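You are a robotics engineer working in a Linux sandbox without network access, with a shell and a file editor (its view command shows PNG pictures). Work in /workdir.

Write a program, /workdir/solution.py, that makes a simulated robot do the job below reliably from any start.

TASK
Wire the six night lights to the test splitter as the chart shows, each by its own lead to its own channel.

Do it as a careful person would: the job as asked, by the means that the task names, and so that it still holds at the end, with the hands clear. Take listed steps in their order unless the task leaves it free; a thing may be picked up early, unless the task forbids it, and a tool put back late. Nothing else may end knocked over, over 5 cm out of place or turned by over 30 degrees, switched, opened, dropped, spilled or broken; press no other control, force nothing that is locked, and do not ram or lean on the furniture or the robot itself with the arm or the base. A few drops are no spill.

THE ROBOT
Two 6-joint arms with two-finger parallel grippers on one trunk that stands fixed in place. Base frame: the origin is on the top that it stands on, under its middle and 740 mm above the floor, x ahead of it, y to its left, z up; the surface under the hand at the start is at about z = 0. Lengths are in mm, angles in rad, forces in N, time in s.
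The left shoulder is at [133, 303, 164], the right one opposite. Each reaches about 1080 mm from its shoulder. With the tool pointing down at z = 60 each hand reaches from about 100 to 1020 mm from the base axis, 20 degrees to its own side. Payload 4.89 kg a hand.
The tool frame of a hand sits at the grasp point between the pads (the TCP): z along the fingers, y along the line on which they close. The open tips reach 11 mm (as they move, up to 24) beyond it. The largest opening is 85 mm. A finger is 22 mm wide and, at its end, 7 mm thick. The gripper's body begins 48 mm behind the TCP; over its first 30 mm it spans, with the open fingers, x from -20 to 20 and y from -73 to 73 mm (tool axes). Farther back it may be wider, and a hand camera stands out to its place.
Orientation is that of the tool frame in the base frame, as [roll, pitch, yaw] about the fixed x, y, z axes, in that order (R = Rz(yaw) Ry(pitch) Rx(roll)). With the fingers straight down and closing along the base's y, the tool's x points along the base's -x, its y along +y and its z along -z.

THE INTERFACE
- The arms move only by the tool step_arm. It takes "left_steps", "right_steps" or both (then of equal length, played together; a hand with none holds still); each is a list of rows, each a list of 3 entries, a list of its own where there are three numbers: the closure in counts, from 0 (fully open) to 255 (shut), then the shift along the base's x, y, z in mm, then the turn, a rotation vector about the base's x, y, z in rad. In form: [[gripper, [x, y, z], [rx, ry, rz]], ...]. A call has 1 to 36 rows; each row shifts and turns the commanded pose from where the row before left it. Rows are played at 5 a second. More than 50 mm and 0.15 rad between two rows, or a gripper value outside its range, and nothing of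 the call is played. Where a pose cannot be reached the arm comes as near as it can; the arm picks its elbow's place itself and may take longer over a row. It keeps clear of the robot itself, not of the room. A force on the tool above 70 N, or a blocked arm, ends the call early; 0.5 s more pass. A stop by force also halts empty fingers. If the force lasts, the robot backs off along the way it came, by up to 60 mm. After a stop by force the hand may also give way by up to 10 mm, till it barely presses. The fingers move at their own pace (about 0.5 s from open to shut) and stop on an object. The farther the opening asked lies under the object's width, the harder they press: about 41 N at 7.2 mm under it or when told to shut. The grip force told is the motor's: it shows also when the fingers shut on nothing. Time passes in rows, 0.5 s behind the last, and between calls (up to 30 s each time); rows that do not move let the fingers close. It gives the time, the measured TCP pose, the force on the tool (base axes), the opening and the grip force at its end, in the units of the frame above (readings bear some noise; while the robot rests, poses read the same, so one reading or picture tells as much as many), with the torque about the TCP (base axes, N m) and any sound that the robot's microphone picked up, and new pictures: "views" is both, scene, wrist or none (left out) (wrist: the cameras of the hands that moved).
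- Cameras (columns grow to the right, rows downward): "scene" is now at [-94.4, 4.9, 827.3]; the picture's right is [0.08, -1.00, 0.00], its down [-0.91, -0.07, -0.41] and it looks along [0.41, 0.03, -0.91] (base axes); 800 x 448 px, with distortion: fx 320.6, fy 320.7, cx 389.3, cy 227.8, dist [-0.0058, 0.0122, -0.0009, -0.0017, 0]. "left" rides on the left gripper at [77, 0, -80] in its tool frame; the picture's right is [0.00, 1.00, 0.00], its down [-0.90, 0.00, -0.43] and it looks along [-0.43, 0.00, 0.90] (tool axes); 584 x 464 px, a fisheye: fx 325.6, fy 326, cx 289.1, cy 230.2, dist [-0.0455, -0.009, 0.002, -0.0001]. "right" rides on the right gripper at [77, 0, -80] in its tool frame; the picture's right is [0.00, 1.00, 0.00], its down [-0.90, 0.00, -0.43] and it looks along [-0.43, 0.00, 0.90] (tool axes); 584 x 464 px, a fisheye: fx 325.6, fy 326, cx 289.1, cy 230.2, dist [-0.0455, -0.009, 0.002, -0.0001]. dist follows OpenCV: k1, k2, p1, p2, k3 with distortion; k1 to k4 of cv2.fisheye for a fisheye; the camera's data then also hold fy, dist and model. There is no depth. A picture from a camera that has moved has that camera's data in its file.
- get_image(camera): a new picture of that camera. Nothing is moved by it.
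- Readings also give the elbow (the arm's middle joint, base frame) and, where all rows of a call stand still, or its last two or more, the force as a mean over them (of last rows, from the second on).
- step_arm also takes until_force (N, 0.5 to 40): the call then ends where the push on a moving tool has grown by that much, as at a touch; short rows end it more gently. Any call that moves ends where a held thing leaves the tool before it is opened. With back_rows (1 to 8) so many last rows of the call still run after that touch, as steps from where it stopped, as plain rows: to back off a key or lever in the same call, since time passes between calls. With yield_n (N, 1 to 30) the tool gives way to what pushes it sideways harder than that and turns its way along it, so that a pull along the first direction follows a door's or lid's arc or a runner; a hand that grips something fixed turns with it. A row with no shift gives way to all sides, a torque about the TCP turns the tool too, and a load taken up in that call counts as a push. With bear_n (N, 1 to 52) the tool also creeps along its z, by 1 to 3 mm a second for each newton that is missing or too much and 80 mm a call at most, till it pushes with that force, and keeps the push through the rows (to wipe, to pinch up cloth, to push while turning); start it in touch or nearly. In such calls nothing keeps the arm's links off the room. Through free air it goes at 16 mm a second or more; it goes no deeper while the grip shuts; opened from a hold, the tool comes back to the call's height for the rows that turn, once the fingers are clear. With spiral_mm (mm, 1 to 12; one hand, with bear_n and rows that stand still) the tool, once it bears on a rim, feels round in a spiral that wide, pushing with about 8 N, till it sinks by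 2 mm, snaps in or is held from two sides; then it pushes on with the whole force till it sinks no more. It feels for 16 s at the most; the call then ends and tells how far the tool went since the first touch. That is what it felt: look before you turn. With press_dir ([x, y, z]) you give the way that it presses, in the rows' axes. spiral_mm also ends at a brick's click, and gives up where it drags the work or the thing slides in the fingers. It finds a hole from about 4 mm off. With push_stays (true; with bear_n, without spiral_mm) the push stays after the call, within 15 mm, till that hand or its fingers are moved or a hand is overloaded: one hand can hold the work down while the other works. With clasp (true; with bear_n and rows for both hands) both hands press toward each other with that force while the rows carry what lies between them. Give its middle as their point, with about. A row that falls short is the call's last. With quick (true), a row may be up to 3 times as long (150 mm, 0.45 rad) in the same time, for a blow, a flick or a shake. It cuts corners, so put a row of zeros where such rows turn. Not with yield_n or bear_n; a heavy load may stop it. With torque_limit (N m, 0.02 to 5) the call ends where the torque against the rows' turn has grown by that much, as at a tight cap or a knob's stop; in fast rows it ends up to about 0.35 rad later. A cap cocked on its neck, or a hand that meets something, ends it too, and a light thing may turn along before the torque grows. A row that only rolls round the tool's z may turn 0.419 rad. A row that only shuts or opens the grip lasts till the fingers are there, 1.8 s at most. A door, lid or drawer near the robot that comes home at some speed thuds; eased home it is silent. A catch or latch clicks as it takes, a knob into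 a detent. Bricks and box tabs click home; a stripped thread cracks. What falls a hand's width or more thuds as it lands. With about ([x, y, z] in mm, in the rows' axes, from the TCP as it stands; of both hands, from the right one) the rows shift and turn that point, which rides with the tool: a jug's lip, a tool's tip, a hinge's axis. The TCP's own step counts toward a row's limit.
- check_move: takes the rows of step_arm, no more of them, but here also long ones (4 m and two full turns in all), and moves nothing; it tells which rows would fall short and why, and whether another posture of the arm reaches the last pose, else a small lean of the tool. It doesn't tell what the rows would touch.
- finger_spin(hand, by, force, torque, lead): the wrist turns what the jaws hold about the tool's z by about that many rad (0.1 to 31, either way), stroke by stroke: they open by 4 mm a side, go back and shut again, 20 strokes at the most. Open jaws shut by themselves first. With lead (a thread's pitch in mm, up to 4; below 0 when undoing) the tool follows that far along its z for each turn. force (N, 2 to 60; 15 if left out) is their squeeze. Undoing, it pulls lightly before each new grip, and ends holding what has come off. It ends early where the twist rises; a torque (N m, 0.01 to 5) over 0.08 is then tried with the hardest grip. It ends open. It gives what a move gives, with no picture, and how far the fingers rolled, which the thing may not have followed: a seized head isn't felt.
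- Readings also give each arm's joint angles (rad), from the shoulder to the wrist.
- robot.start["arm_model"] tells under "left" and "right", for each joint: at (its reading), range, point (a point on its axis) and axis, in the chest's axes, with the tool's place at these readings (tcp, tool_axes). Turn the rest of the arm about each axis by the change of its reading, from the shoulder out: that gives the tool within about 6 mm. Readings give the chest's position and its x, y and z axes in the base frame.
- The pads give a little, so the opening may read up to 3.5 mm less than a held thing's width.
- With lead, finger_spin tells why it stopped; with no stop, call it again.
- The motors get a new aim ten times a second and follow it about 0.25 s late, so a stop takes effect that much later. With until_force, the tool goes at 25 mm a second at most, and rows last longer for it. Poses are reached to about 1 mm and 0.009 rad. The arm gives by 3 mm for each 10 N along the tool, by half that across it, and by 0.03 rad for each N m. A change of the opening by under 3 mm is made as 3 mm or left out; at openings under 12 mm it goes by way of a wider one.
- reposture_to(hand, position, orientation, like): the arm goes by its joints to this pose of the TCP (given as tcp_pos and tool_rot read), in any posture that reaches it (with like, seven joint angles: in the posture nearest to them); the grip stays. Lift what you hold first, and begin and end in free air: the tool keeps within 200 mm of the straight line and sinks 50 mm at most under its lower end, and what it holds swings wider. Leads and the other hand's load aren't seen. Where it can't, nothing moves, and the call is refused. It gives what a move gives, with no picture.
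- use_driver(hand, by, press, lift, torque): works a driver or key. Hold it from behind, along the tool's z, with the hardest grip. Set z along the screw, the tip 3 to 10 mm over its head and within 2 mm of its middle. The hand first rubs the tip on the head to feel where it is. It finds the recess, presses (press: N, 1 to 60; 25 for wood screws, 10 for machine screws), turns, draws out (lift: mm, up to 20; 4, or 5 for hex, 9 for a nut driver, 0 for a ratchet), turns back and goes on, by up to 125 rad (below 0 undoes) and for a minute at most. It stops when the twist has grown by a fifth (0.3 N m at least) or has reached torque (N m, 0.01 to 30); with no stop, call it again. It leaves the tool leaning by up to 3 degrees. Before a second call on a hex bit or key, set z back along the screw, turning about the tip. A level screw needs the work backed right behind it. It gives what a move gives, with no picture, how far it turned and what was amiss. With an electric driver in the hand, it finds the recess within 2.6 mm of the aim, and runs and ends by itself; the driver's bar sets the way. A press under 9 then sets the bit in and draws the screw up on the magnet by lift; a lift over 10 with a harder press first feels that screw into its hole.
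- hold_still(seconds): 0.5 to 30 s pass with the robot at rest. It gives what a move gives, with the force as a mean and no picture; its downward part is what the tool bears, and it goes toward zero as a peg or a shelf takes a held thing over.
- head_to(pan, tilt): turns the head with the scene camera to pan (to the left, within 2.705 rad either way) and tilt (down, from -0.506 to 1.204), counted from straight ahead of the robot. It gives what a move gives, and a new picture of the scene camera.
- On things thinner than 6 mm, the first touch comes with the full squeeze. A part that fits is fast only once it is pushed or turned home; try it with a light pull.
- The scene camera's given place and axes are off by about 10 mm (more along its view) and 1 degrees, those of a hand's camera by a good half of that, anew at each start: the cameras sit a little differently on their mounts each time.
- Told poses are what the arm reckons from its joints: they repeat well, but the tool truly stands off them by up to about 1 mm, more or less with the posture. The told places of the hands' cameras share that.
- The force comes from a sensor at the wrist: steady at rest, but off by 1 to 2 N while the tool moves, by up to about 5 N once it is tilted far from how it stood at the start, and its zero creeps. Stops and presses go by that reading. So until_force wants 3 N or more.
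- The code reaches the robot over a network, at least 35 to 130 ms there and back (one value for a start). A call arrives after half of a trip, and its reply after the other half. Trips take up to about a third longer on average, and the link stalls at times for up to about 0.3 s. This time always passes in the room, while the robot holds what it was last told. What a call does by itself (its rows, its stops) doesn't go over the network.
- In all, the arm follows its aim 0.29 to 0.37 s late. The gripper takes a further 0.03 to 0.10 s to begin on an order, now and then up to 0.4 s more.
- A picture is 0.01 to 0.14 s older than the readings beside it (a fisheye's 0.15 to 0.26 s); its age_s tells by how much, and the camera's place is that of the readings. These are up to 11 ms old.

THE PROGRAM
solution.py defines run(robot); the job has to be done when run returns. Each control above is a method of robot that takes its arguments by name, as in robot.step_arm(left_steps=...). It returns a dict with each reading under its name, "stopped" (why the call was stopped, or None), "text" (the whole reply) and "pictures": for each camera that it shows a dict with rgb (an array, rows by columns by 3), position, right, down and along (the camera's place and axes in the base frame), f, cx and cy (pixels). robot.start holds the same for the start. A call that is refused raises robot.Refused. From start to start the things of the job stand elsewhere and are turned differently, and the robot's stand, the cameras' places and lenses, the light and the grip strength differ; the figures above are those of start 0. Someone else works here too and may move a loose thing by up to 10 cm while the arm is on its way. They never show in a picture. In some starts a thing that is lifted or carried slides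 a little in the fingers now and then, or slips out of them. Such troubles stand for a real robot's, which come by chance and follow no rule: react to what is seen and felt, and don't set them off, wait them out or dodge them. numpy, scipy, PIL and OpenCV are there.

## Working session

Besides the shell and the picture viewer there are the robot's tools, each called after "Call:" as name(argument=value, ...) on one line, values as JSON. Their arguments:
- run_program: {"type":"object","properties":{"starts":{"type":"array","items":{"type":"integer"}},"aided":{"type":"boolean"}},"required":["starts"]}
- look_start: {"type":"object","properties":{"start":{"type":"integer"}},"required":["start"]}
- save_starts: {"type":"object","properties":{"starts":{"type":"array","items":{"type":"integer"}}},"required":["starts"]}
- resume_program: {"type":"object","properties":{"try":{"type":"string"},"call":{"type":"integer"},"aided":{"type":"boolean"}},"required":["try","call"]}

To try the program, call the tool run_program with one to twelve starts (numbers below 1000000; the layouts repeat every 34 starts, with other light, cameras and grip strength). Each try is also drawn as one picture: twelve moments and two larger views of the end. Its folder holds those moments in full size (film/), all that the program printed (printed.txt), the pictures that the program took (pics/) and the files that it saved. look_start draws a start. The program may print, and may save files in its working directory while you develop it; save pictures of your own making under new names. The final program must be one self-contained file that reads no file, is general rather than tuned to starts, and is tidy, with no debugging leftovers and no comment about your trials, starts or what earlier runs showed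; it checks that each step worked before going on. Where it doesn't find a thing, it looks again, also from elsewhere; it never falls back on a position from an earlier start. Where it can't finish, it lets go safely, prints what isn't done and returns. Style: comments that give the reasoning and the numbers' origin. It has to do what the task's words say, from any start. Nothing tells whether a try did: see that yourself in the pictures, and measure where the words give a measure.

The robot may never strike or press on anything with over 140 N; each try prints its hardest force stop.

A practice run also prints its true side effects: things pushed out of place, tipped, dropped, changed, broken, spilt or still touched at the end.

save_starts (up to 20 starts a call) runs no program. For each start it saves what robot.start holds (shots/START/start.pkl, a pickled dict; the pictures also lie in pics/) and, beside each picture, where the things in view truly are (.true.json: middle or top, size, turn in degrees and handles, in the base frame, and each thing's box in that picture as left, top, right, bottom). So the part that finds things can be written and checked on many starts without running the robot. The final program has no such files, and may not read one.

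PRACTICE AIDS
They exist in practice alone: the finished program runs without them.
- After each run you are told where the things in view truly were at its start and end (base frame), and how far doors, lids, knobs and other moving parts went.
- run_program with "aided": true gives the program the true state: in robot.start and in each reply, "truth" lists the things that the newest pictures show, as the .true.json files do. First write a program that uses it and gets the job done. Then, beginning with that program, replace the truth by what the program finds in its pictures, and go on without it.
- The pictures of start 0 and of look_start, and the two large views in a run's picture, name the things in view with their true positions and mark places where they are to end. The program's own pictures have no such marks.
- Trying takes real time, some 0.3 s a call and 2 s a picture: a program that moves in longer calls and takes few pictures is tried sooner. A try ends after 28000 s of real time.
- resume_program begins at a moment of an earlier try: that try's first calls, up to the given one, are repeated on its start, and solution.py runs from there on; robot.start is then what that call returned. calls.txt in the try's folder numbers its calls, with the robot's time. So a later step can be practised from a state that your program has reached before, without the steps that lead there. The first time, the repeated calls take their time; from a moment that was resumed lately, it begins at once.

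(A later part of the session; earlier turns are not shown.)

```bash
cd /workdir && ls && ls src tools old && cat tools/build.sh && wc -l src/*.py && cat src/p_job.py
```

```text
old
pics
runs
shots
solution.py
src
start0
tools
v
old:
a_head.py
b_rail.py
c_mount.py
d_sockets.py
e_chart.py
f_mat.py
m_arm.py
n_holds.py
p_job.py
solution_014.py
solution_016.py
v13
v14
v16
v17
v18
v19
z_dev.py

src:
a_head.py
b_rail.py
c_mount.py
d_sockets.py
e_chart.py
f_mat.py
m_arm.py
n_holds.py
o_bench.py
p_job.py
z_dev.py

tools:
ba.py
build.sh
cam.py
exp_base.py
exp_level.py
exp_level2.py
exp_round.py
exp_tip.py
exp_topple.py
exp_trunk.py
head.py
last.py
lib.py
mat.py
mock.py
mont.py
ov.py
relay.py
show.py
slid.py
slip.py
sum.py
t_bench.py
t_cmp.py
t_expo.py
t_expo2.py
t_filled.py
t_gain.py
t_gain2.py
t_head.py
t_px.py
t_reg.py
t_slide.py
t_slide2.py
t_soft.py
t_soft2.py
t_under.py
tab.py
why.py
#!/bin/bash
cd /workdir
if [ "$1" = final ]; then cat src/[a-y]_*.py > solution.py; else cat src/[a-z]_*.py > solution.py; fi
python3 -m py_compile solution.py && (python3 -m pyflakes solution.py 2>/dev/null; wc -l solution.py); rm -rf __pycache__
  140 src/a_head.py
   29 src/b_rail.py
   57 src/c_mount.py
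   65 src/d_sockets.py
   47 src/e_chart.py
  203 src/f_mat.py
  204 src/m_arm.py
  141 src/n_holds.py
  245 src/o_bench.py
  421 src/p_job.py
   97 src/z_dev.py
 1649 total
STAGE_GAPS = (12.0, 24.0)  # from this far off, the socket shows past the held plug's tip
# Aims about a socket's middle: sideways, up, and degrees of leaning back.  The arm lands about 0.5 mm
# off, anew each time.  A flat plug finds its way from 1 mm sideways, 1.5 mm in height and 8 degrees.
# One that lay on a cord sits high; one whose tail was raised points down, its tip 1.8 mm lower per 10 degrees.
SEARCH = ((0, 0, 0), (0, 0, 0), (0, 1.8, 10), (0, -1.8, 0), (0, 1.8, 0), (1.2, 0, 0), (-1.2, 0, 0), (0, 3.6, 20),
          (0, -3.6, 0), (0, 3.6, 0), (0, -5.4, 0))
FIRMEST = 40               # the most that until_force takes; the stop comes some 5 N later
MAX_STEPS = 80             # twelve do the job if nothing is in the way


class Job:
    def __init__(self, robot):
        self.robot = robot
        self.arms = [Arm(robot, "left"), Arm(robot, "right")]
        self.bench, self.rail, self.focus = None, None, -70.0     # focus: the u at which the work goes on
        self.slips, self.presses, self.inspected = set(), collections.Counter(), False

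    def give_way_to(self, arm):
        for other in self.arms:
            if other is not arm:
                other.park()

    def look_from(self, arm, target):
        """Take this arm's open hand to a pose for a picture; None if it can't go."""
        self.give_way_to(arm)
        way = arm.way_to(target)
        if not arm.can_reach(*way):
            return None
        arm.set_opening(FULL_OPENING)
        arm.parked = False
        arm.move(*way, look=True)
        return arm.view()

    def get_bearings(self):
        """Read the chart and find the rail with the head, then measure the rail with a hand."""
        for arm in self.arms:
            arm.park()
        chart = None
        for pan, tilt in ((0.45, 1.05), (0.0, 1.05), (0.8, 0.95), (-0.4, 1.05)):
            view = View(self.robot.head_to(pan=pan, tilt=tilt)["pictures"]["scene"])
            rough = find_rail(view)
            chart = chart or read_chart(view, rough)
            if not chart:
                continue
            # Leaning back, the hand sees the sockets past its fingertips from well before the face.
            for u, arm in itertools.product((0, -90, -180, 120), self.arms[::-1]):
                target = pose(rough.point(u, 70, 115), rough.yaw, np.radians(20))
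                close = arm.may_reach(target, 10) and self.look_from(arm, target)
                self.rail = close and fit_rail(close, rough)
                if self.rail:
                    self.bench = Bench(self.arms, self.rail, chart)
                    return
        raise Setback("the rail and its chart weren't found")

    def scan(self, arm, target):
        """Bring the mat up to date from this pose; False if the arm can't go there."""
        view = arm.may_reach(target) and self.look_from(arm, target)
        if view:
            self.bench.mat = Mat(view, self.rail, arm.finger_tips(), self.bench.mat)
            arm.dazzled |= self.bench.mat.dazzled
        return bool(view)

    def survey(self, colours, most):
        """Look from high up, from the focus outward, till a plug of each of these leads is known."""
        stations = [(abs(u - self.focus) + 500 * arm.parked + 2000 * arm.dazzled + 2 * (d - 100), arm,
                     pose(self.rail.point(u, d, 280), self.rail.yaw, np.radians(-15)))
                    for u, d in ((-200, 100), (-70, 100), (70, 100), (220, 100), (-150, 220), (150, 220))
                    for arm in self.arms]
        for _, arm, target in sorted(stations, key=lambda station: station[0]):
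            if self.scan(arm, target):
                for colour in colours:
                    self.bench.update_plugs(colour)
                most -= 1
                if most == 0 or all(self.bench.plugs[colour] for colour in colours):
                    return

    def plan(self, colour, loyalty, failed):
        """The best hold on this lead that its arm really reaches, with the way on from there.

        loyalty favours the hold that the hand is over already; failed gathers those out of reach.
        """
        bench = self.bench

        @functools.cache
        def tracks(arm, socket):
            """A lead is laid whenever its other plug is loose; else None stands for the straight way."""
            far, end = bench.far_socket(socket), socket_pose(self.rail, socket, 0.0)
            return [None] if far in bench.seated else bench.tracks(arm, colour, end, far)

        def laying(arm, socket):
            return min([track.cost - 4 if track else 0 for track in tracks(arm, socket)[:1]] + [15])

        def cost(hold):
            """A lead that is only moved now still has to be laid later, by either arm."""
            layers, socket = self.arms if hold.socket is None else [hold.arm], bench.socket(colour, hold.spot.kind)
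            way = 18 if hold.drags else min(laying(arm, socket) for arm in layers)
            return hold.cost + way - loyalty * hold.is_under_hand()

        for hold in sorted(bench.holds(colour), key=cost):
            if len(failed) < 60 and not any(map(hold.is_like, failed)):
                if self.find_way(hold, [None] if hold.drags or hold.socket is None else tracks(hold.arm, hold.socket)):
                    return hold
                failed.append(hold)
        raise Setback(f"no hold on the {colour} lead is in reach")

    def find_way(self, hold, tracks):
        """Settle the hold's way: to its socket by one of these tracks, or to a free place."""
        arm, bench, spot = hold.arm, self.bench, hold.spot
        self.give_way_to(arm)
        taking = [*arm.way_to(hold.hover), hold.pose, at_height(hold.pose, CARRY_Z)]
        if not arm.can_reach(*taking):
            return False
        if hold.socket is None:
            far, ends = bench.far_socket(bench.socket(hold.colour, spot.kind)), bench.free_places(hold)[:9:2]
            choices = [([end], track) for end in ends if far not in bench.seated
                       for track in bench.tracks(arm, hold.colour, end, far)[:1]] + [([end], None) for end in ends]
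        else:
            gap = STAGE_GAPS[0] + TIP_END - BODY_HALF + norm(spot.point - spot.plug.centre)
            ends = [socket_pose(self.rail, hold.socket, hold.tilt, gap) for gap in (gap, -6)]
            choices = [(ends, track) for track in tracks[:5] + tracks[5:30:5]]     # the best few are much alike
        for ends, track in choices:
            arrival = at_height(ends[0], ARRIVAL_Z)
            if track:
                lift = [arm.within_reach(at_height(hold.pose, z)) for z in (220, 350, HANG_Z)] + track.poses(arm)[:1]
            else:                                 # a leaning hand passes its own base best upright
                middle = (arm.unwind(taking[-1]) + arm.unwind(arrival)) / 2
                lift = [arm.within_reach(middle * [1, 1, 1, 1, 0])] if hold.tilt else []
            if arm.can_reach(*taking, *lift, *(track.poses(arm)[2::2] if track else []), arrival, *ends):
                hold.lift, hold.track, hold.end = lift, track, ends[-1]
                return True
        return False

    def close_in(self, colour):
        """Someone may move a lead meanwhile, so a hold on it counts only once seen from right over it."""
        bench, failed = self.bench, []
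        if not bench.plugs[colour]:
            self.survey([colour], 4)
        hold = self.plan(colour, 0, failed)
        for look in range(5):
            if hold.socket in bench.seated:
                self.look_from(hold.arm, hold.hover)
                return hold
            if not self.scan(hold.arm, hold.hover):
                break
            self.focus = self.rail.local(hold.spot.point)[0]
            bench.plugs[colour] = bench.find_plugs(colour)
            if hold.spot.plug and not bench.plugs[colour]:
                self.survey([colour], 3)
            hold = self.plan(colour, 2 + 4 * look, failed)
            if hold.is_under_hand():
                return hold
        raise Setback(f"no hold on the {colour} lead was confirmed")

    def advance(self, hold):
        """One step on a lead: put a plug in, or lay the lead where that can be done."""
        arm, bench = hold.arm, self.bench
        self.take(hold)
        bench.fast.discard(hold.socket)
        if not hold.spot.plug or arm.width < SLEEVE_WIDTH + 1:
            hold.check()
        elif hold.socket not in bench.seated:
            felt = hold.kind_in_hand()
            if felt not in (None, hold.spot.kind):
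                bench.felt[hold.colour].append((hold.spot.plug.centre, "round" if felt == "round" else "flat"))
                if felt == "on edge":
                    self.topple(hold)
                raise Setback(f"the {hold.colour} plug in the fingers is {felt}")
            if bench.misses[hold.colour] or not felt:
                self.press_flat(hold)
        bench.forget(hold.colour)
        try:
            hold.check()                          # a plug that still sits askew is taken to a free place
            if hold.socket is not None:
                hold.note_tip()
            if hold.socket in bench.seated:
                self.pull_out(hold)
            self.carry(hold, at_height(arm.pose(), CARRY_Z), *hold.lift)
            if hold.track:
                hold.check()
                bench.landings[hold.colour].append(hold.track.points[-1])
                self.focus = self.rail.local(hold.track.points[-1])[0]
                arm.move(*hold.track.poses(arm)[1:], step=30)
            if hold.socket is None:
                self.set_down(hold, hold.end)
            else:
                self.plug_in(hold)
        except Setback:
            if arm.is_shut() and hold.socket not in bench.seated:
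                self.set_down(hold)
            raise

    @staticmethod
    def take(hold):
        arm = hold.arm
        arm.set_opening(hold.spot.opening)
        # The fingers narrow on the way.  Cords may hang in the air up to the sockets' height.
        arm.move(at_height(hold.pose, CARRY_Z), at_height(hold.pose, hold.pose[2] + 26), step=20)
        arm.feel(hold.pose, 6, 5)
        if arm.point[2] > hold.pose[2] + 3.5:
            raise Setback("a finger came down on something")
        arm.work_fingers(0)

    @staticmethod
    def press_flat(hold):
        """Take a plug anew that a kinked cord may have propped up at its tail or on one side.

        Held lightly and too high, it turns level against the table with some 15 N, and the pads slide
        down it with 25 N.  The arm gives by 9 mm under that, and the pads have 2 mm left to the table.
        On a round plug they must begin below its axis, or they wedge on it.
        """
        arm, extra = hold.arm, 6 if hold.spot.kind == "flat" else 3
        arm.work_fingers(hold.spot.opening)
        arm.move(at_height(hold.pose, hold.pose[2] + extra))
        arm.work_fingers(hold.spot.width - 2)
        arm.press(-UP, extra + 2 + 9, FIRMEST)
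        if arm.point[2] > hold.pose[2] + 2.5:     # they have stuck, too high for a sound hold
            arm.work_fingers(hold.spot.opening)
            arm.feel(hold.pose, 6, 5)
        arm.work_fingers(0)

    def topple(self, hold):
        """Brush the top of a flat plug that stands on its edge.  A twisted cord lets it fall to one side only."""
        arm, side = hold.arm, (-1) ** len(self.bench.misses[hold.colour])
        arm.work_fingers(arm.width + 8)
        arm.move(arm.shifted(12 * UP))
        arm.feel(arm.shifted(20 * side * beside(hold.spot.yaw)), 5, 4)

    def carry(self, hold, *targets):
        """Move with a lead in hand, and stop if it is caught on another."""
        try:
            hold.arm.move(*targets, step=35, until_force=self.bench.pull_limit(hold.colour))
        except Setback:
            self.bench.hooked.add(hold.colour)
            raise

    def pull_out(self, hold):
        arm, pops = hold.arm, hold.arm.heard["pop"]
        arm.move(arm.shifted(-20 * heading(self.rail.yaw)), step=5)
        if arm.width < MORE_THAN_CORD:
            raise Setback("the fingers slid off a seated plug")
        self.bench.note_empty(hold.socket)
        arm.heard["pop"] = pops

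    def set_down(self, hold, target=None):
        """Lay the held end at the target or a free place; if the cord holds the hand back, where it came from."""
        arm = hold.arm
        if target is None:
            target = (self.bench.free_places(hold) or [hold.origin])[0]
        try:
            self.carry(hold, at_height(arm.pose(), max(arm.point[2], ARRIVAL_Z)), at_height(target, ARRIVAL_Z))
        except Setback:
            target = hold.origin
            arm.move(at_height(target, min(arm.point[2], ARRIVAL_Z)), step=20)
        arm.move(at_height(target, target[2] + 20), step=35)
        arm.feel(target, 5, 5)
        arm.work_fingers(arm.width + 16)          # wide enough for a plug that lies askew to drop free
        self.let_go(arm)

    @staticmethod
    def let_go(arm):
        """Open by 2.5 mm a side, which the next plug in the splitter leaves room for, and rise."""
        if arm.is_shut():
            arm.work_fingers(max(arm.width + 5.5, 14))
        arm.rise(HOVER_Z)

    def sight_socket(self, hold):
        """Bring the held plug before its socket and tell where the mouth is, as seen from there."""
        arm, rail = hold.arm, self.rail
        mouth = rail.point(SOCKET_U[hold.socket], 0, SOCKET_Z)
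        stages = [hold.tip_at(mouth - gap * heading(rail.yaw), rail.yaw) for gap in STAGE_GAPS]
        # Coming straight down close to the face, the fingers stay inside the neighbours' cords.
        self.carry(hold, at_height(stages[0], ARRIVAL_Z))
        hold.check()
        for stage, gap in zip(stages, STAGE_GAPS):
            if arm.feel(stage, 8, 5, look=True) and arm.point[2] > stage[2] + 3:
                raise Setback("something lies before the socket")
            seen = find_socket(arm.view(), rail, hold.socket, gap / 2)
            if seen is not None:
                rail.settle({hold.socket: (seen, 0.1)})
                return seen
        return mouth

    def plug_in(self, hold):
        """Push the held plug in till it snaps, and let go.  If it won't go in, the hand ends clear of the socket."""
        arm, mouth = hold.arm, self.sight_socket(hold)
        yaw, ahead, snaps = self.rail.yaw, heading(self.rail.yaw), arm.heard["snap"]

        def depth():
            return (arm.point + arm.axes.apply(hold.tip) - mouth) @ ahead

        def push(force, **options):
            arm.push(yaw, max(TIP_END - BODY_HALF - depth(), 0), force, **options)
            return arm.heard["snap"] > snaps

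        def is_in_mouth():
            """The socket then keeps the tip from moving sideways."""
            before = arm.pose()
            caught = arm.feel(arm.shifted(3 * beside(yaw)), 4, 0.6)
            arm.move(before)
            return caught

        for side, up, lean in SEARCH:
            hold.check()
            aim = hold.tip_at(mouth + side * beside(yaw) + up * UP - 5 * ahead, yaw, np.radians(lean))
            if arm.feel(aim, 6, 3):               # a finger has met the next plug's shoulder: go over it
                arm.move(arm.shifted(-2 * ahead), arm.shifted(10 * UP - 2 * ahead), at_height(aim, aim[2] + 10), step=8)
                arm.feel(aim, 8, 3)
            # Giving way sideways finds the mouth, but under a hard push it would cock the plug.
            home = push(12, yield_n=2) or push(19) or depth() > 1.5 and push(27)
            started = home or depth() > 0 and is_in_mouth()
            home = home or started and push(FIRMEST)
            # A plug that misses or is cocked stops the hand within 3 mm.  If the hand went on without a snap,
            # the plug has turned in the fingers; if it does so twice, the pads slide before it is home.
            slipped = depth() > 4.5
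            if home or started and slipped and hold.socket in self.slips:
                self.bench.note_plug(hold.socket, home)
                self.presses[hold.socket], self.inspected = 0, False
                self.let_go(arm)
                return
            arm.move(arm.shifted(-max(depth() + 8, 2) * ahead), step=8)
            if slipped:
                self.slips.add(hold.socket)
                break
        raise Setback(f"the {hold.colour} {hold.spot.kind} plug didn't go in")

    def press_home(self, socket):
        """Take a plug in doubt by its sleeve, which tells if it is there, and push on its shoulders."""
        bench = self.bench
        self.presses[socket] += 1
        holds = [bench.seated_hold(arm, socket, by_sleeve=True)
                 for arm in self.by_turn() if serves(arm, self.rail, socket)]
        hold = next((hold for hold in holds if self.look_from(hold.arm, hold.hover)), None)
        if hold is None:
            raise Setback("a plug in doubt is out of reach")
        arm, snaps = hold.arm, hold.arm.heard["snap"]
        self.take(hold)
        if arm.width < MORE_THAN_CORD:
            bench.note_empty(socket)
        else:
            arm.push(self.rail.yaw, TIP_END - BODY_HALF + 4, FIRMEST)
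            bench.note_plug(socket, arm.heard["snap"] > snaps or socket in bench.snapped)
            if socket not in bench.fast:          # it is jammed: begin anew
                self.pull_out(hold)
                self.set_down(hold)
                return
        arm.work_fingers(hold.spot.opening)
        self.let_go(arm)

    def by_turn(self):
        """The arms, the one at work first unless its camera is dazzled."""
        return sorted(self.arms, key=lambda arm: (arm.dazzled, arm.parked))

    def inspect(self):
        """Look down on the sockets.  A plug that doesn't show is in doubt; after a pop that this
        doesn't explain, all are."""
        bench, missing = self.bench, set()
        for u in sorted((LIGHT_U[1], 0, LIGHT_U[4]), key=lambda u: u * np.sign(-self.focus)):
            near = {socket for socket in bench.seated if abs(SOCKET_U[socket] - u) < 100}
            station = pose(self.rail.point(u, -10, 200), self.rail.yaw, np.radians(-15))
            if near and any(self.scan(arm, station) for arm in self.by_turn()):
                missing |= {socket for socket in near if not bench.mat.filled(bench.colours[socket], socket)}
        popped = sum(arm.heard.pop("pop", 0) for arm in self.arms)
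        bench.fast -= bench.seated if popped > len(missing) else missing
        self.inspected = True

    def wire(self):
        """One step on the lead whose turn it is."""
        bench, hold = self.bench, None
        self.survey(bench.unfinished(), 3)
        colour, seated = bench.next_lead(), len(bench.seated)
        try:
            hold = self.close_in(colour)
            self.advance(hold)
        except Setback:
            bench.misses[colour].append(hold and hold.spot.point)
            raise
        if len(bench.seated) == seated:           # moving a lead, or laying it again, mustn't become a habit either
            bench.misses[colour].append(hold.spot.point)

    def step(self):
        """Do what is most pressing; False when nothing is left."""
        bench = self.bench
        doubtful = bench and [socket for socket in bench.seated - bench.fast if self.presses[socket] < 3]
        if not bench:
            self.get_bearings()
        elif doubtful:
            self.press_home(doubtful[0])
        elif any(arm.heard["pop"] for arm in self.arms) or not (bench.unfinished() or self.inspected):
            self.inspect()
        elif bench.unfinished():
            self.wire()
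        else:
            return False
        return True

    def free_hands(self):
        for arm in self.arms:
            try:
                self.let_go(arm)
            except Setback as setback:
                print(f"The {arm.hand} hand isn't clear: {setback}.")

    def report(self):
        if not self.bench:
            print("Not done: no lead is wired.")
            return
        left = [f"the {colour} lead's {kind} plug" for colour, sockets in self.bench.chart.items()
                for kind, socket in zip(KINDS, sockets) if socket not in self.bench.fast]
        print(f"Not done: {', '.join(left)}." if left else "All six lights are wired.")


def run(robot):
    job = Job(robot)
    for _ in range(MAX_STEPS):
        try:
            if not job.step():
                break
        except Setback as setback:
            print(f"Trying again: {setback}.")
            job.free_hands()
    job.report()
```

```bash
cd /workdir && cat src/a_head.py src/m_arm.py
```

```text
"""Wire six night lights to the test splitter as the chart shows.

The head camera finds the rail with the splitter and reads the chart.  Then, lead by lead, a hand
takes one plug, lifts the lead clear of the heap, lays it out again so that the other plug lands
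in the open, and pushes the held plug in till it snaps.  The other plug follows.  Where no plug
can go straight to its socket, the lead is first moved by a plug or by its cord.  At the end all
twelve sockets are looked at once more.

Lengths are in mm, forces in N and angles in rad, in the base frame unless said otherwise.
The sizes of the rail, the plugs and the fingers were measured in hand-camera pictures.
"""
import collections
import copy
import functools
import itertools

import cv2
import numpy as np
from scipy import ndimage
from scipy.optimize import least_squares, linear_sum_assignment
from scipy.spatial.transform import Rotation

# The rail, in its own frame: u runs to the left from the splitter's middle and d from the
# sockets' common front face toward the robot.
PORT_U = 31.0 * (2.5 - np.arange(6))             # channels 1 to 6
LIGHT_U = np.array([338.0, 245.0, 152.0, -152.0, -245.0, -338.0])
SOCKET_U, SOCKET_Z = np.concatenate([PORT_U, LIGHT_U]), 33.0
RAIL_HALF, RAIL_TOP = 382.0, 57.0                # the splitter is the rail's highest block
OTHER_WORK_U = -RAIL_HALF - 10                   # someone else's things stand to the right of this
FIGURE_D, FIGURE_TOP = -36.0, 130.0              # the lights' flat figures stand behind the face

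# A plug, along its axis from the middle of its body.
BODY_HALF, TIP_END, SLEEVE_END = 13.5, 22.5, -23.5
PLUG_WIDTH = {"flat": 17.0, "round": 12.0}
PLUG_HEIGHT = {"flat": 11.0, "round": 12.0}
SLEEVE_WIDTH, CORD_RADIUS, CORD_LENGTH = 8.0, 2.0, 385.0

# The fingers.  Nearly shut, their tips reach farthest beyond the TCP.
FINGER_HALF, FINGER_THICK, FINGER_REACH, FULL_OPENING = 11.0, 7.0, 23.7, 85.0
EMPTY, MORE_THAN_CORD = 0.9, 5.0                 # they read 0 on nothing, 1 to 3 mm on a cord, 6 on a sleeve

UP = np.array([0.0, 0.0, 1.0])


def heading(yaw):
    return np.array([np.cos(yaw), np.sin(yaw), 0.0])


def beside(yaw):
    return np.array([-np.sin(yaw), np.cos(yaw), 0.0])


def wrap(angle):
    return (angle + np.pi) % (2 * np.pi) - np.pi


def norm(vectors):
    return np.linalg.norm(vectors, axis=-1)


def ramp(values, low, high):
    return np.clip((values - low) / (high - low), 0, 1)


def sample(image, pixels):
    """Bilinear values of a float image at an array of (column, row) pairs."""
    pixels = np.asarray(pixels, np.float32)
    flat = pixels.reshape(-1, 2)
    grid = np.resize(flat, (len(flat) // 1024 + 1, 1024, 2))     # remap wants sides under 32767
    values = cv2.remap(image, grid[..., 0], grid[..., 1], cv2.INTER_LINEAR)
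    return values.reshape(-1, *image.shape[2:])[:len(flat)].reshape(pixels.shape[:-1] + image.shape[2:])


class View:
    """A picture with its camera; mount is the correction (shift, turn) in the camera's axes."""

    def __init__(self, picture, mount=np.zeros(6)):
        self.picture = picture
        self.rgb = np.asarray(picture["rgb"], np.float32)
        told = np.column_stack([picture[key] for key in ("right", "down", "along")])
        self.position = np.asarray(picture["position"], float) + told @ mount[:3]
        self.axes = told @ Rotation.from_rotvec(mount[3:]).as_matrix()
        self.focus = np.array([picture["f"], picture.get("fy", picture["f"])])
        self.centre = np.array([picture["cx"], picture["cy"]])
        self.dist = np.asarray(picture.get("dist", np.zeros(5)), float)
        self.fisheye = picture.get("model") == "fisheye"

    def project(self, points):
        x, y, z = np.moveaxis((np.asarray(points, float) - self.position) @ self.axes, -1, 0)
        k = self.dist
        if self.fisheye:
            radius = np.maximum(np.hypot(x, y), 1e-9)
            angle = np.minimum(np.arctan2(radius, z), 1.5)       # the lens formula folds back beyond
            square = angle * angle
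            scale = angle * (1 + square * (k[0] + square * (k[1] + square * (k[2] + square * k[3])))) / radius
            x, y = x * scale, y * scale
        else:
            x, y = x / np.maximum(z, 1.0), y / np.maximum(z, 1.0)
            square = x * x + y * y
            scale = 1 + square * (k[0] + square * (k[1] + square * k[4]))
            x, y = (x * scale + 2 * k[2] * x * y + k[3] * (square + 2 * x * x),
                    y * scale + 2 * k[3] * x * y + k[2] * (square + 2 * y * y))
        return np.stack([x, y], -1) * self.focus + self.centre

    def colours(self, points):
        return sample(self.rgb, self.project(points))

    def slide_to_height(self, points, z):
        """Where the lines of sight through these points reach the height z."""
        rays = np.asarray(points, float) - self.position
        return self.position + rays * ((z - self.position[2]) / rays[..., 2:])


class Rail:
    """The rail's place: the middle of the splitter's front foot, and the way into the sockets."""

    def __init__(self, x, y, yaw):
        self.origin, self.yaw, self.sightings = np.array([x, y, 0.0]), yaw, {}

    def point(self, u, d, z):
        u, d, z = (np.asarray(value, float)[..., None] for value in (u, d, z))
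        return self.origin + u * beside(self.yaw) - d * heading(self.yaw) + z * UP

    def local(self, points):
        offset = np.asarray(points, float) - self.origin
        return offset @ beside(self.yaw), -offset @ heading(self.yaw)

    def moved(self, u, d, turn=0.0):
        return Rail(*self.point(u, d, 0)[:2], self.yaw + turn)

    def settle(self, sightings):
        """Fit the rail to all sockets seen so far; new ones come as {socket: (place, its likely error)}."""
        self.sightings.update(sightings)
        places, errors = map(np.array, zip(*self.sightings.values()))
        along = SOCKET_U[list(self.sightings)]
        *self.origin[:2], self.yaw = least_squares(
            lambda trial: ((Rail(*trial).point(along, 0, SOCKET_Z) - places) / errors[:, None]).ravel(),
            [*self.origin[:2], self.yaw], loss="soft_l1").x


ROW_SHIFT, ROW_TURN, MAX_ROWS = 48.0, 0.14, 36   # just under what one call of step_arm takes
SETTLE_ROWS = 2           # a hand picture is 0.2 s old, and the arm 0.3 s late
# From the arm model: the wrist is 242 mm behind the TCP and runs 134 mm beside the plane of two
# links that reach 817 mm together, and 100 mm beyond their end.
WRIST_BACK, WRIST_OFFSET, LINKS, WRIST_BEYOND, SHOULDER_Z = 242.0, 134.0, 817.0, 100.0, 164.0
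WRIST_TURN = np.radians(173)                     # either way; the last joint ends at 175 degrees
GIVE = 0.45               # mm that hand and plug give way, at most, for each newton of a level push
# From check_move, by the TCP's height: the least radius about its own base at which the wrist clears
# the shoulder, and about the other arm's base when that is parked; its shoulder needs 40 mm more.
INNER_REACH, OTHER_ARM = ((25, 100, 300, 400), (260, 215, 200, 150)), ((110, 300), (120, 195))
KEEP_OFF_BASE = 290.0
TRUNK, TRUNK_ROOM = np.array([-90.0, 0.0, 0.0]), (140, 180)          # its post, and what TCP and wrist keep off it
PARK_RADIUS, PARK_Z = 450.0, 380.0               # the fingers then pass over the 300 mm high charts
PARK_AZIMUTH = {"left": np.radians(140), "right": np.radians(-30)}   # on the right, a wall may be near


class Setback(Exception):
    """A step didn't go as planned."""


def tool_axes(yaw, tilt):
    """Fingers down and the camera behind a plug that points along yaw; tilt leans the hand back."""
    return Rotation.from_euler("yz", [np.pi - tilt, yaw])


def pose(point, yaw, tilt=0.0):
    return np.array([*point, yaw, tilt])


def at_height(target, z):
    return pose([*target[:2], z], *target[3:])


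class Arm:
    def __init__(self, robot, hand):
        self.robot, self.hand = robot, hand
        self.base = np.array([*robot.start["arm_model"][hand]["point"][0][:2], 0.0])
        self.other_base = self.base * [1, -1, 1]
        other_azimuth = PARK_AZIMUTH["right" if hand == "left" else "left"]
        self.other_shoulder = self.other_base + WRIST_OFFSET * heading(
            other_azimuth + np.sign(self.base[1]) * np.arccos(WRIST_OFFSET / PARK_RADIUS))
        self.grip, self.parked, self.dazzled, self.heard = 0, False, False, collections.Counter()
        self.mount, self.mount_fit, self.finger_pictures = np.zeros(6), 0.0, [robot.start["pictures"][hand]]
        self.read(robot.start)

    def read(self, reply):
        self.reply = reply
        self.point = np.array(reply[self.hand + "_tcp_pos"], float)
        self.axes = Rotation.from_euler("xyz", reply[self.hand + "_tool_rot"])
        self.force = np.array(reply[self.hand + "_ft_force"], float)
        self.width = reply[self.hand + "_width"]
        self.heard.update({sound: str(reply.get("heard")).count(sound) for sound in ("snap", "pop")})

    def view(self):
        """The last picture.  Those with open fingers also serve to find the camera's seat."""
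        picture = self.reply["pictures"][self.hand]
        if self.mount_fit < 0.85 and self.width > FULL_OPENING - 1:
            self.finger_pictures.append(picture)
            self.mount, self.mount_fit = find_mount(self.finger_pictures, self.point, self.axes)
        return View(picture, self.mount)

    def finger_tips(self):
        return self.point + self.axes.apply([[FINGER_HALF, side * FULL_OPENING / 2, 11] for side in (1, -1)])

    def swing(self, point):
        """The azimuth of the arm's links when the tool is at this point."""
        x, y = point[:2] - self.base[:2]
        return np.arctan2(y, x) + np.sign(self.base[1]) * np.arcsin(min(WRIST_OFFSET / np.hypot(x, y), 1))

    def unwind(self, target):
        """The same pose, with the nearest yaw that lies within the wrist's turn."""
        swing = self.swing(target)
        return pose(target[:3], swing + np.clip(wrap(target[3] - swing), -WRIST_TURN, WRIST_TURN), target[4])

    def pose(self):
        ahead = self.axes.apply([-1, 0, 0])
        return self.unwind(pose(self.point, np.arctan2(ahead[1], ahead[0]), np.arcsin(ahead[2])))

    def shifted(self, shift):
        return self.pose() + [*shift, 0, 0]

    def may_reach(self, target, margin=0.0):
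        """A quick guess from the arm's build, which also holds while it is parked."""
        wrist = target[:3] + WRIST_BACK * (np.cos(target[4]) * UP - np.sin(target[4]) * heading(target[3]))
        radius = norm(wrist[:2] - self.base[:2])
        stretch = np.hypot(np.sqrt(max(radius ** 2 - WRIST_OFFSET ** 2, 0)) - WRIST_BEYOND, wrist[2] - SHOULDER_Z)
        hand = np.array([target[:3], wrist]) * [1, 1, 0]
        other_arm = np.minimum(norm(hand - self.other_base), norm(hand - self.other_shoulder) - 40).min()
        return (radius > np.interp(target[2], *INNER_REACH) + margin and stretch < LINKS - 5 - margin
                and other_arm > np.interp(target[2], *OTHER_ARM) + 2 * margin
                and all(norm(hand - TRUNK) - margin > TRUNK_ROOM))

    def within_reach(self, target):
        """The target, drawn toward the middle of the arm's range as far as is needed."""
        outward = (target[:3] - self.base) * [1, 1, 0]
        middle = pose(self.base + outward * PARK_RADIUS / norm(outward) + target[2] * UP, *target[3:])
        return next((step for step in np.linspace(target, middle, 40) if self.may_reach(step, 5)), middle)

    def can_reach(self, *targets):
        """Ask the robot, in rows as short as one call allows."""
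        for stride in range(1, 9):
            poses = self.path(targets, stride * ROW_SHIFT, stride * ROW_TURN)
            if len(poses) <= MAX_ROWS:
                break
        try:
            return "fall short" not in self.robot.check_move(**{self.hand + "_steps": self.rows(poses)})["text"]
        except self.robot.Refused:
            return False

    def path(self, targets, step, turn=ROW_TURN):
        """Poses a row apart, on straight lines that bend only to keep off the arm's own base."""
        poses = [self.pose()]
        for target in map(self.unwind, targets):
            line = np.linspace(poses[-1], target, 200)
            outward = line[:, :2] - self.base[:2]
            radius = norm(outward)
            least = np.minimum(KEEP_OFF_BASE, np.linspace(radius[0], radius[-1], 200))
            if norm(outward[-1] - outward[0]) > ROW_SHIFT:
                line[:, :2] = self.base[:2] + outward * np.maximum(least / radius, 1)[:, None]
            change = np.diff(line, axis=0)
            cost = np.maximum(norm(change[:, :3]) / step, norm(change[:, 3:]) / turn) + 1e-9
            cost = np.concatenate([[0], np.cumsum(cost)])
            marks = np.linspace(0, cost[-1], int(cost[-1]) + 2)[1:]
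            poses.extend(np.column_stack([np.interp(marks, cost, column) for column in line.T]))
        return poses[1:]

    def rows(self, poses):
        """Rows from the measured pose.  Every move here ends unloaded, so that is the commanded one too."""
        points = np.array([self.point] + [target[:3] for target in poses])
        axes = [self.axes] + [tool_axes(*target[3:]) for target in poses]
        return [[self.grip, shift.tolist(), (after * before.inv()).as_rotvec().tolist()]
                for shift, before, after in zip(np.diff(points, axis=0), axes, axes[1:])]

    def play(self, rows, look=False, **options):
        try:
            self.read(self.robot.step_arm(**{self.hand + "_steps": rows}, views="wrist" if look else "none", **options))
        except self.robot.Refused as refusal:
            raise Setback(f"a move was refused: {refusal}") from refusal

    def move(self, *targets, step=ROW_SHIFT, look=False, **options):
        """Go through the targets in free air."""
        for way in (targets, targets[-1:]):       # an arm that has given way to a load lands off at first
            poses = self.path(way, step)
            rows = self.rows(poses + poses[-1:] * SETTLE_ROWS * look)
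            for first in range(0, len(rows), MAX_ROWS):
                self.play(rows[first:first + MAX_ROWS], look and first + MAX_ROWS >= len(rows), **options)
                if self.reply["stopped"]:
                    raise Setback(f"the {self.hand} arm was stopped: {self.reply['stopped']}")
            if norm(self.point - targets[-1][:3]) < 6:
                return
        raise Setback(f"the {self.hand} arm fell short of its aim")

    def feel(self, target, force, step, look=False, **options):
        """Go toward the target till the push has grown by force; True if it has."""
        poses = self.path([target], step)
        self.play(self.rows(poses + poses[-1:] * SETTLE_ROWS * look)[:MAX_ROWS], look, until_force=force, **options)
        return bool(self.reply["stopped"])

    def press(self, way, length, force, **options):
        """Aim length mm along the unit vector way.  A stop at the force takes the load off; else it is done here."""
        target = self.shifted(length * way)
        if not self.feel(target, force, 1.5, **options):
            self.play([[self.grip, ((self.point - target[:3]) @ way * way).tolist(), [0, 0, 0]]])

    def push(self, yaw, slack, force, **options):
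        """Push along yaw, through slack mm of free way and on till the force is there."""
        self.press(heading(yaw), slack + GIVE * force + 2, force, **options)

    def rise(self, z):
        if self.point[2] < z - 5:
            self.move(self.within_reach(at_height(self.pose(), z)), step=30)

    def set_opening(self, opening):
        """The opening that the fingers take during the next move."""
        self.grip = int(round(255 * (1 - opening / FULL_OPENING)))

    def work_fingers(self, opening):
        self.set_opening(opening)
        self.play([[self.grip, [0, 0, 0], [0, 0, 0]]] * 2)

    def is_shut(self):
        return self.grip == 255

    def around(self, azimuth):
        """Poses at parking height on a circle about the arm's base, from here to that azimuth."""
        x, y = self.point[:2] - self.base[:2]
        start = np.arctan2(y, x)
        points = [self.base + PARK_RADIUS * heading(angle) + PARK_Z * UP
                  for angle in np.linspace(start, azimuth, int(abs(azimuth - start) / 0.6) + 2)[1:]]
        return [pose(point, self.swing(point)) for point in points]

    def park(self):
        """Out of the other arm's way and the head's view."""
        if not self.parked:
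            self.move(self.within_reach(pose([*self.point[:2], PARK_Z], self.pose()[3])),
                      *self.around(PARK_AZIMUTH[self.hand]))
            self.parked = True

    def way_to(self, target):
        """The poses that lead to a target over the table, also from parking."""
        x, y = target[:2] - self.base[:2]
        return (self.around(np.arctan2(y, x))[:-1] if self.parked else []) + [target]
```

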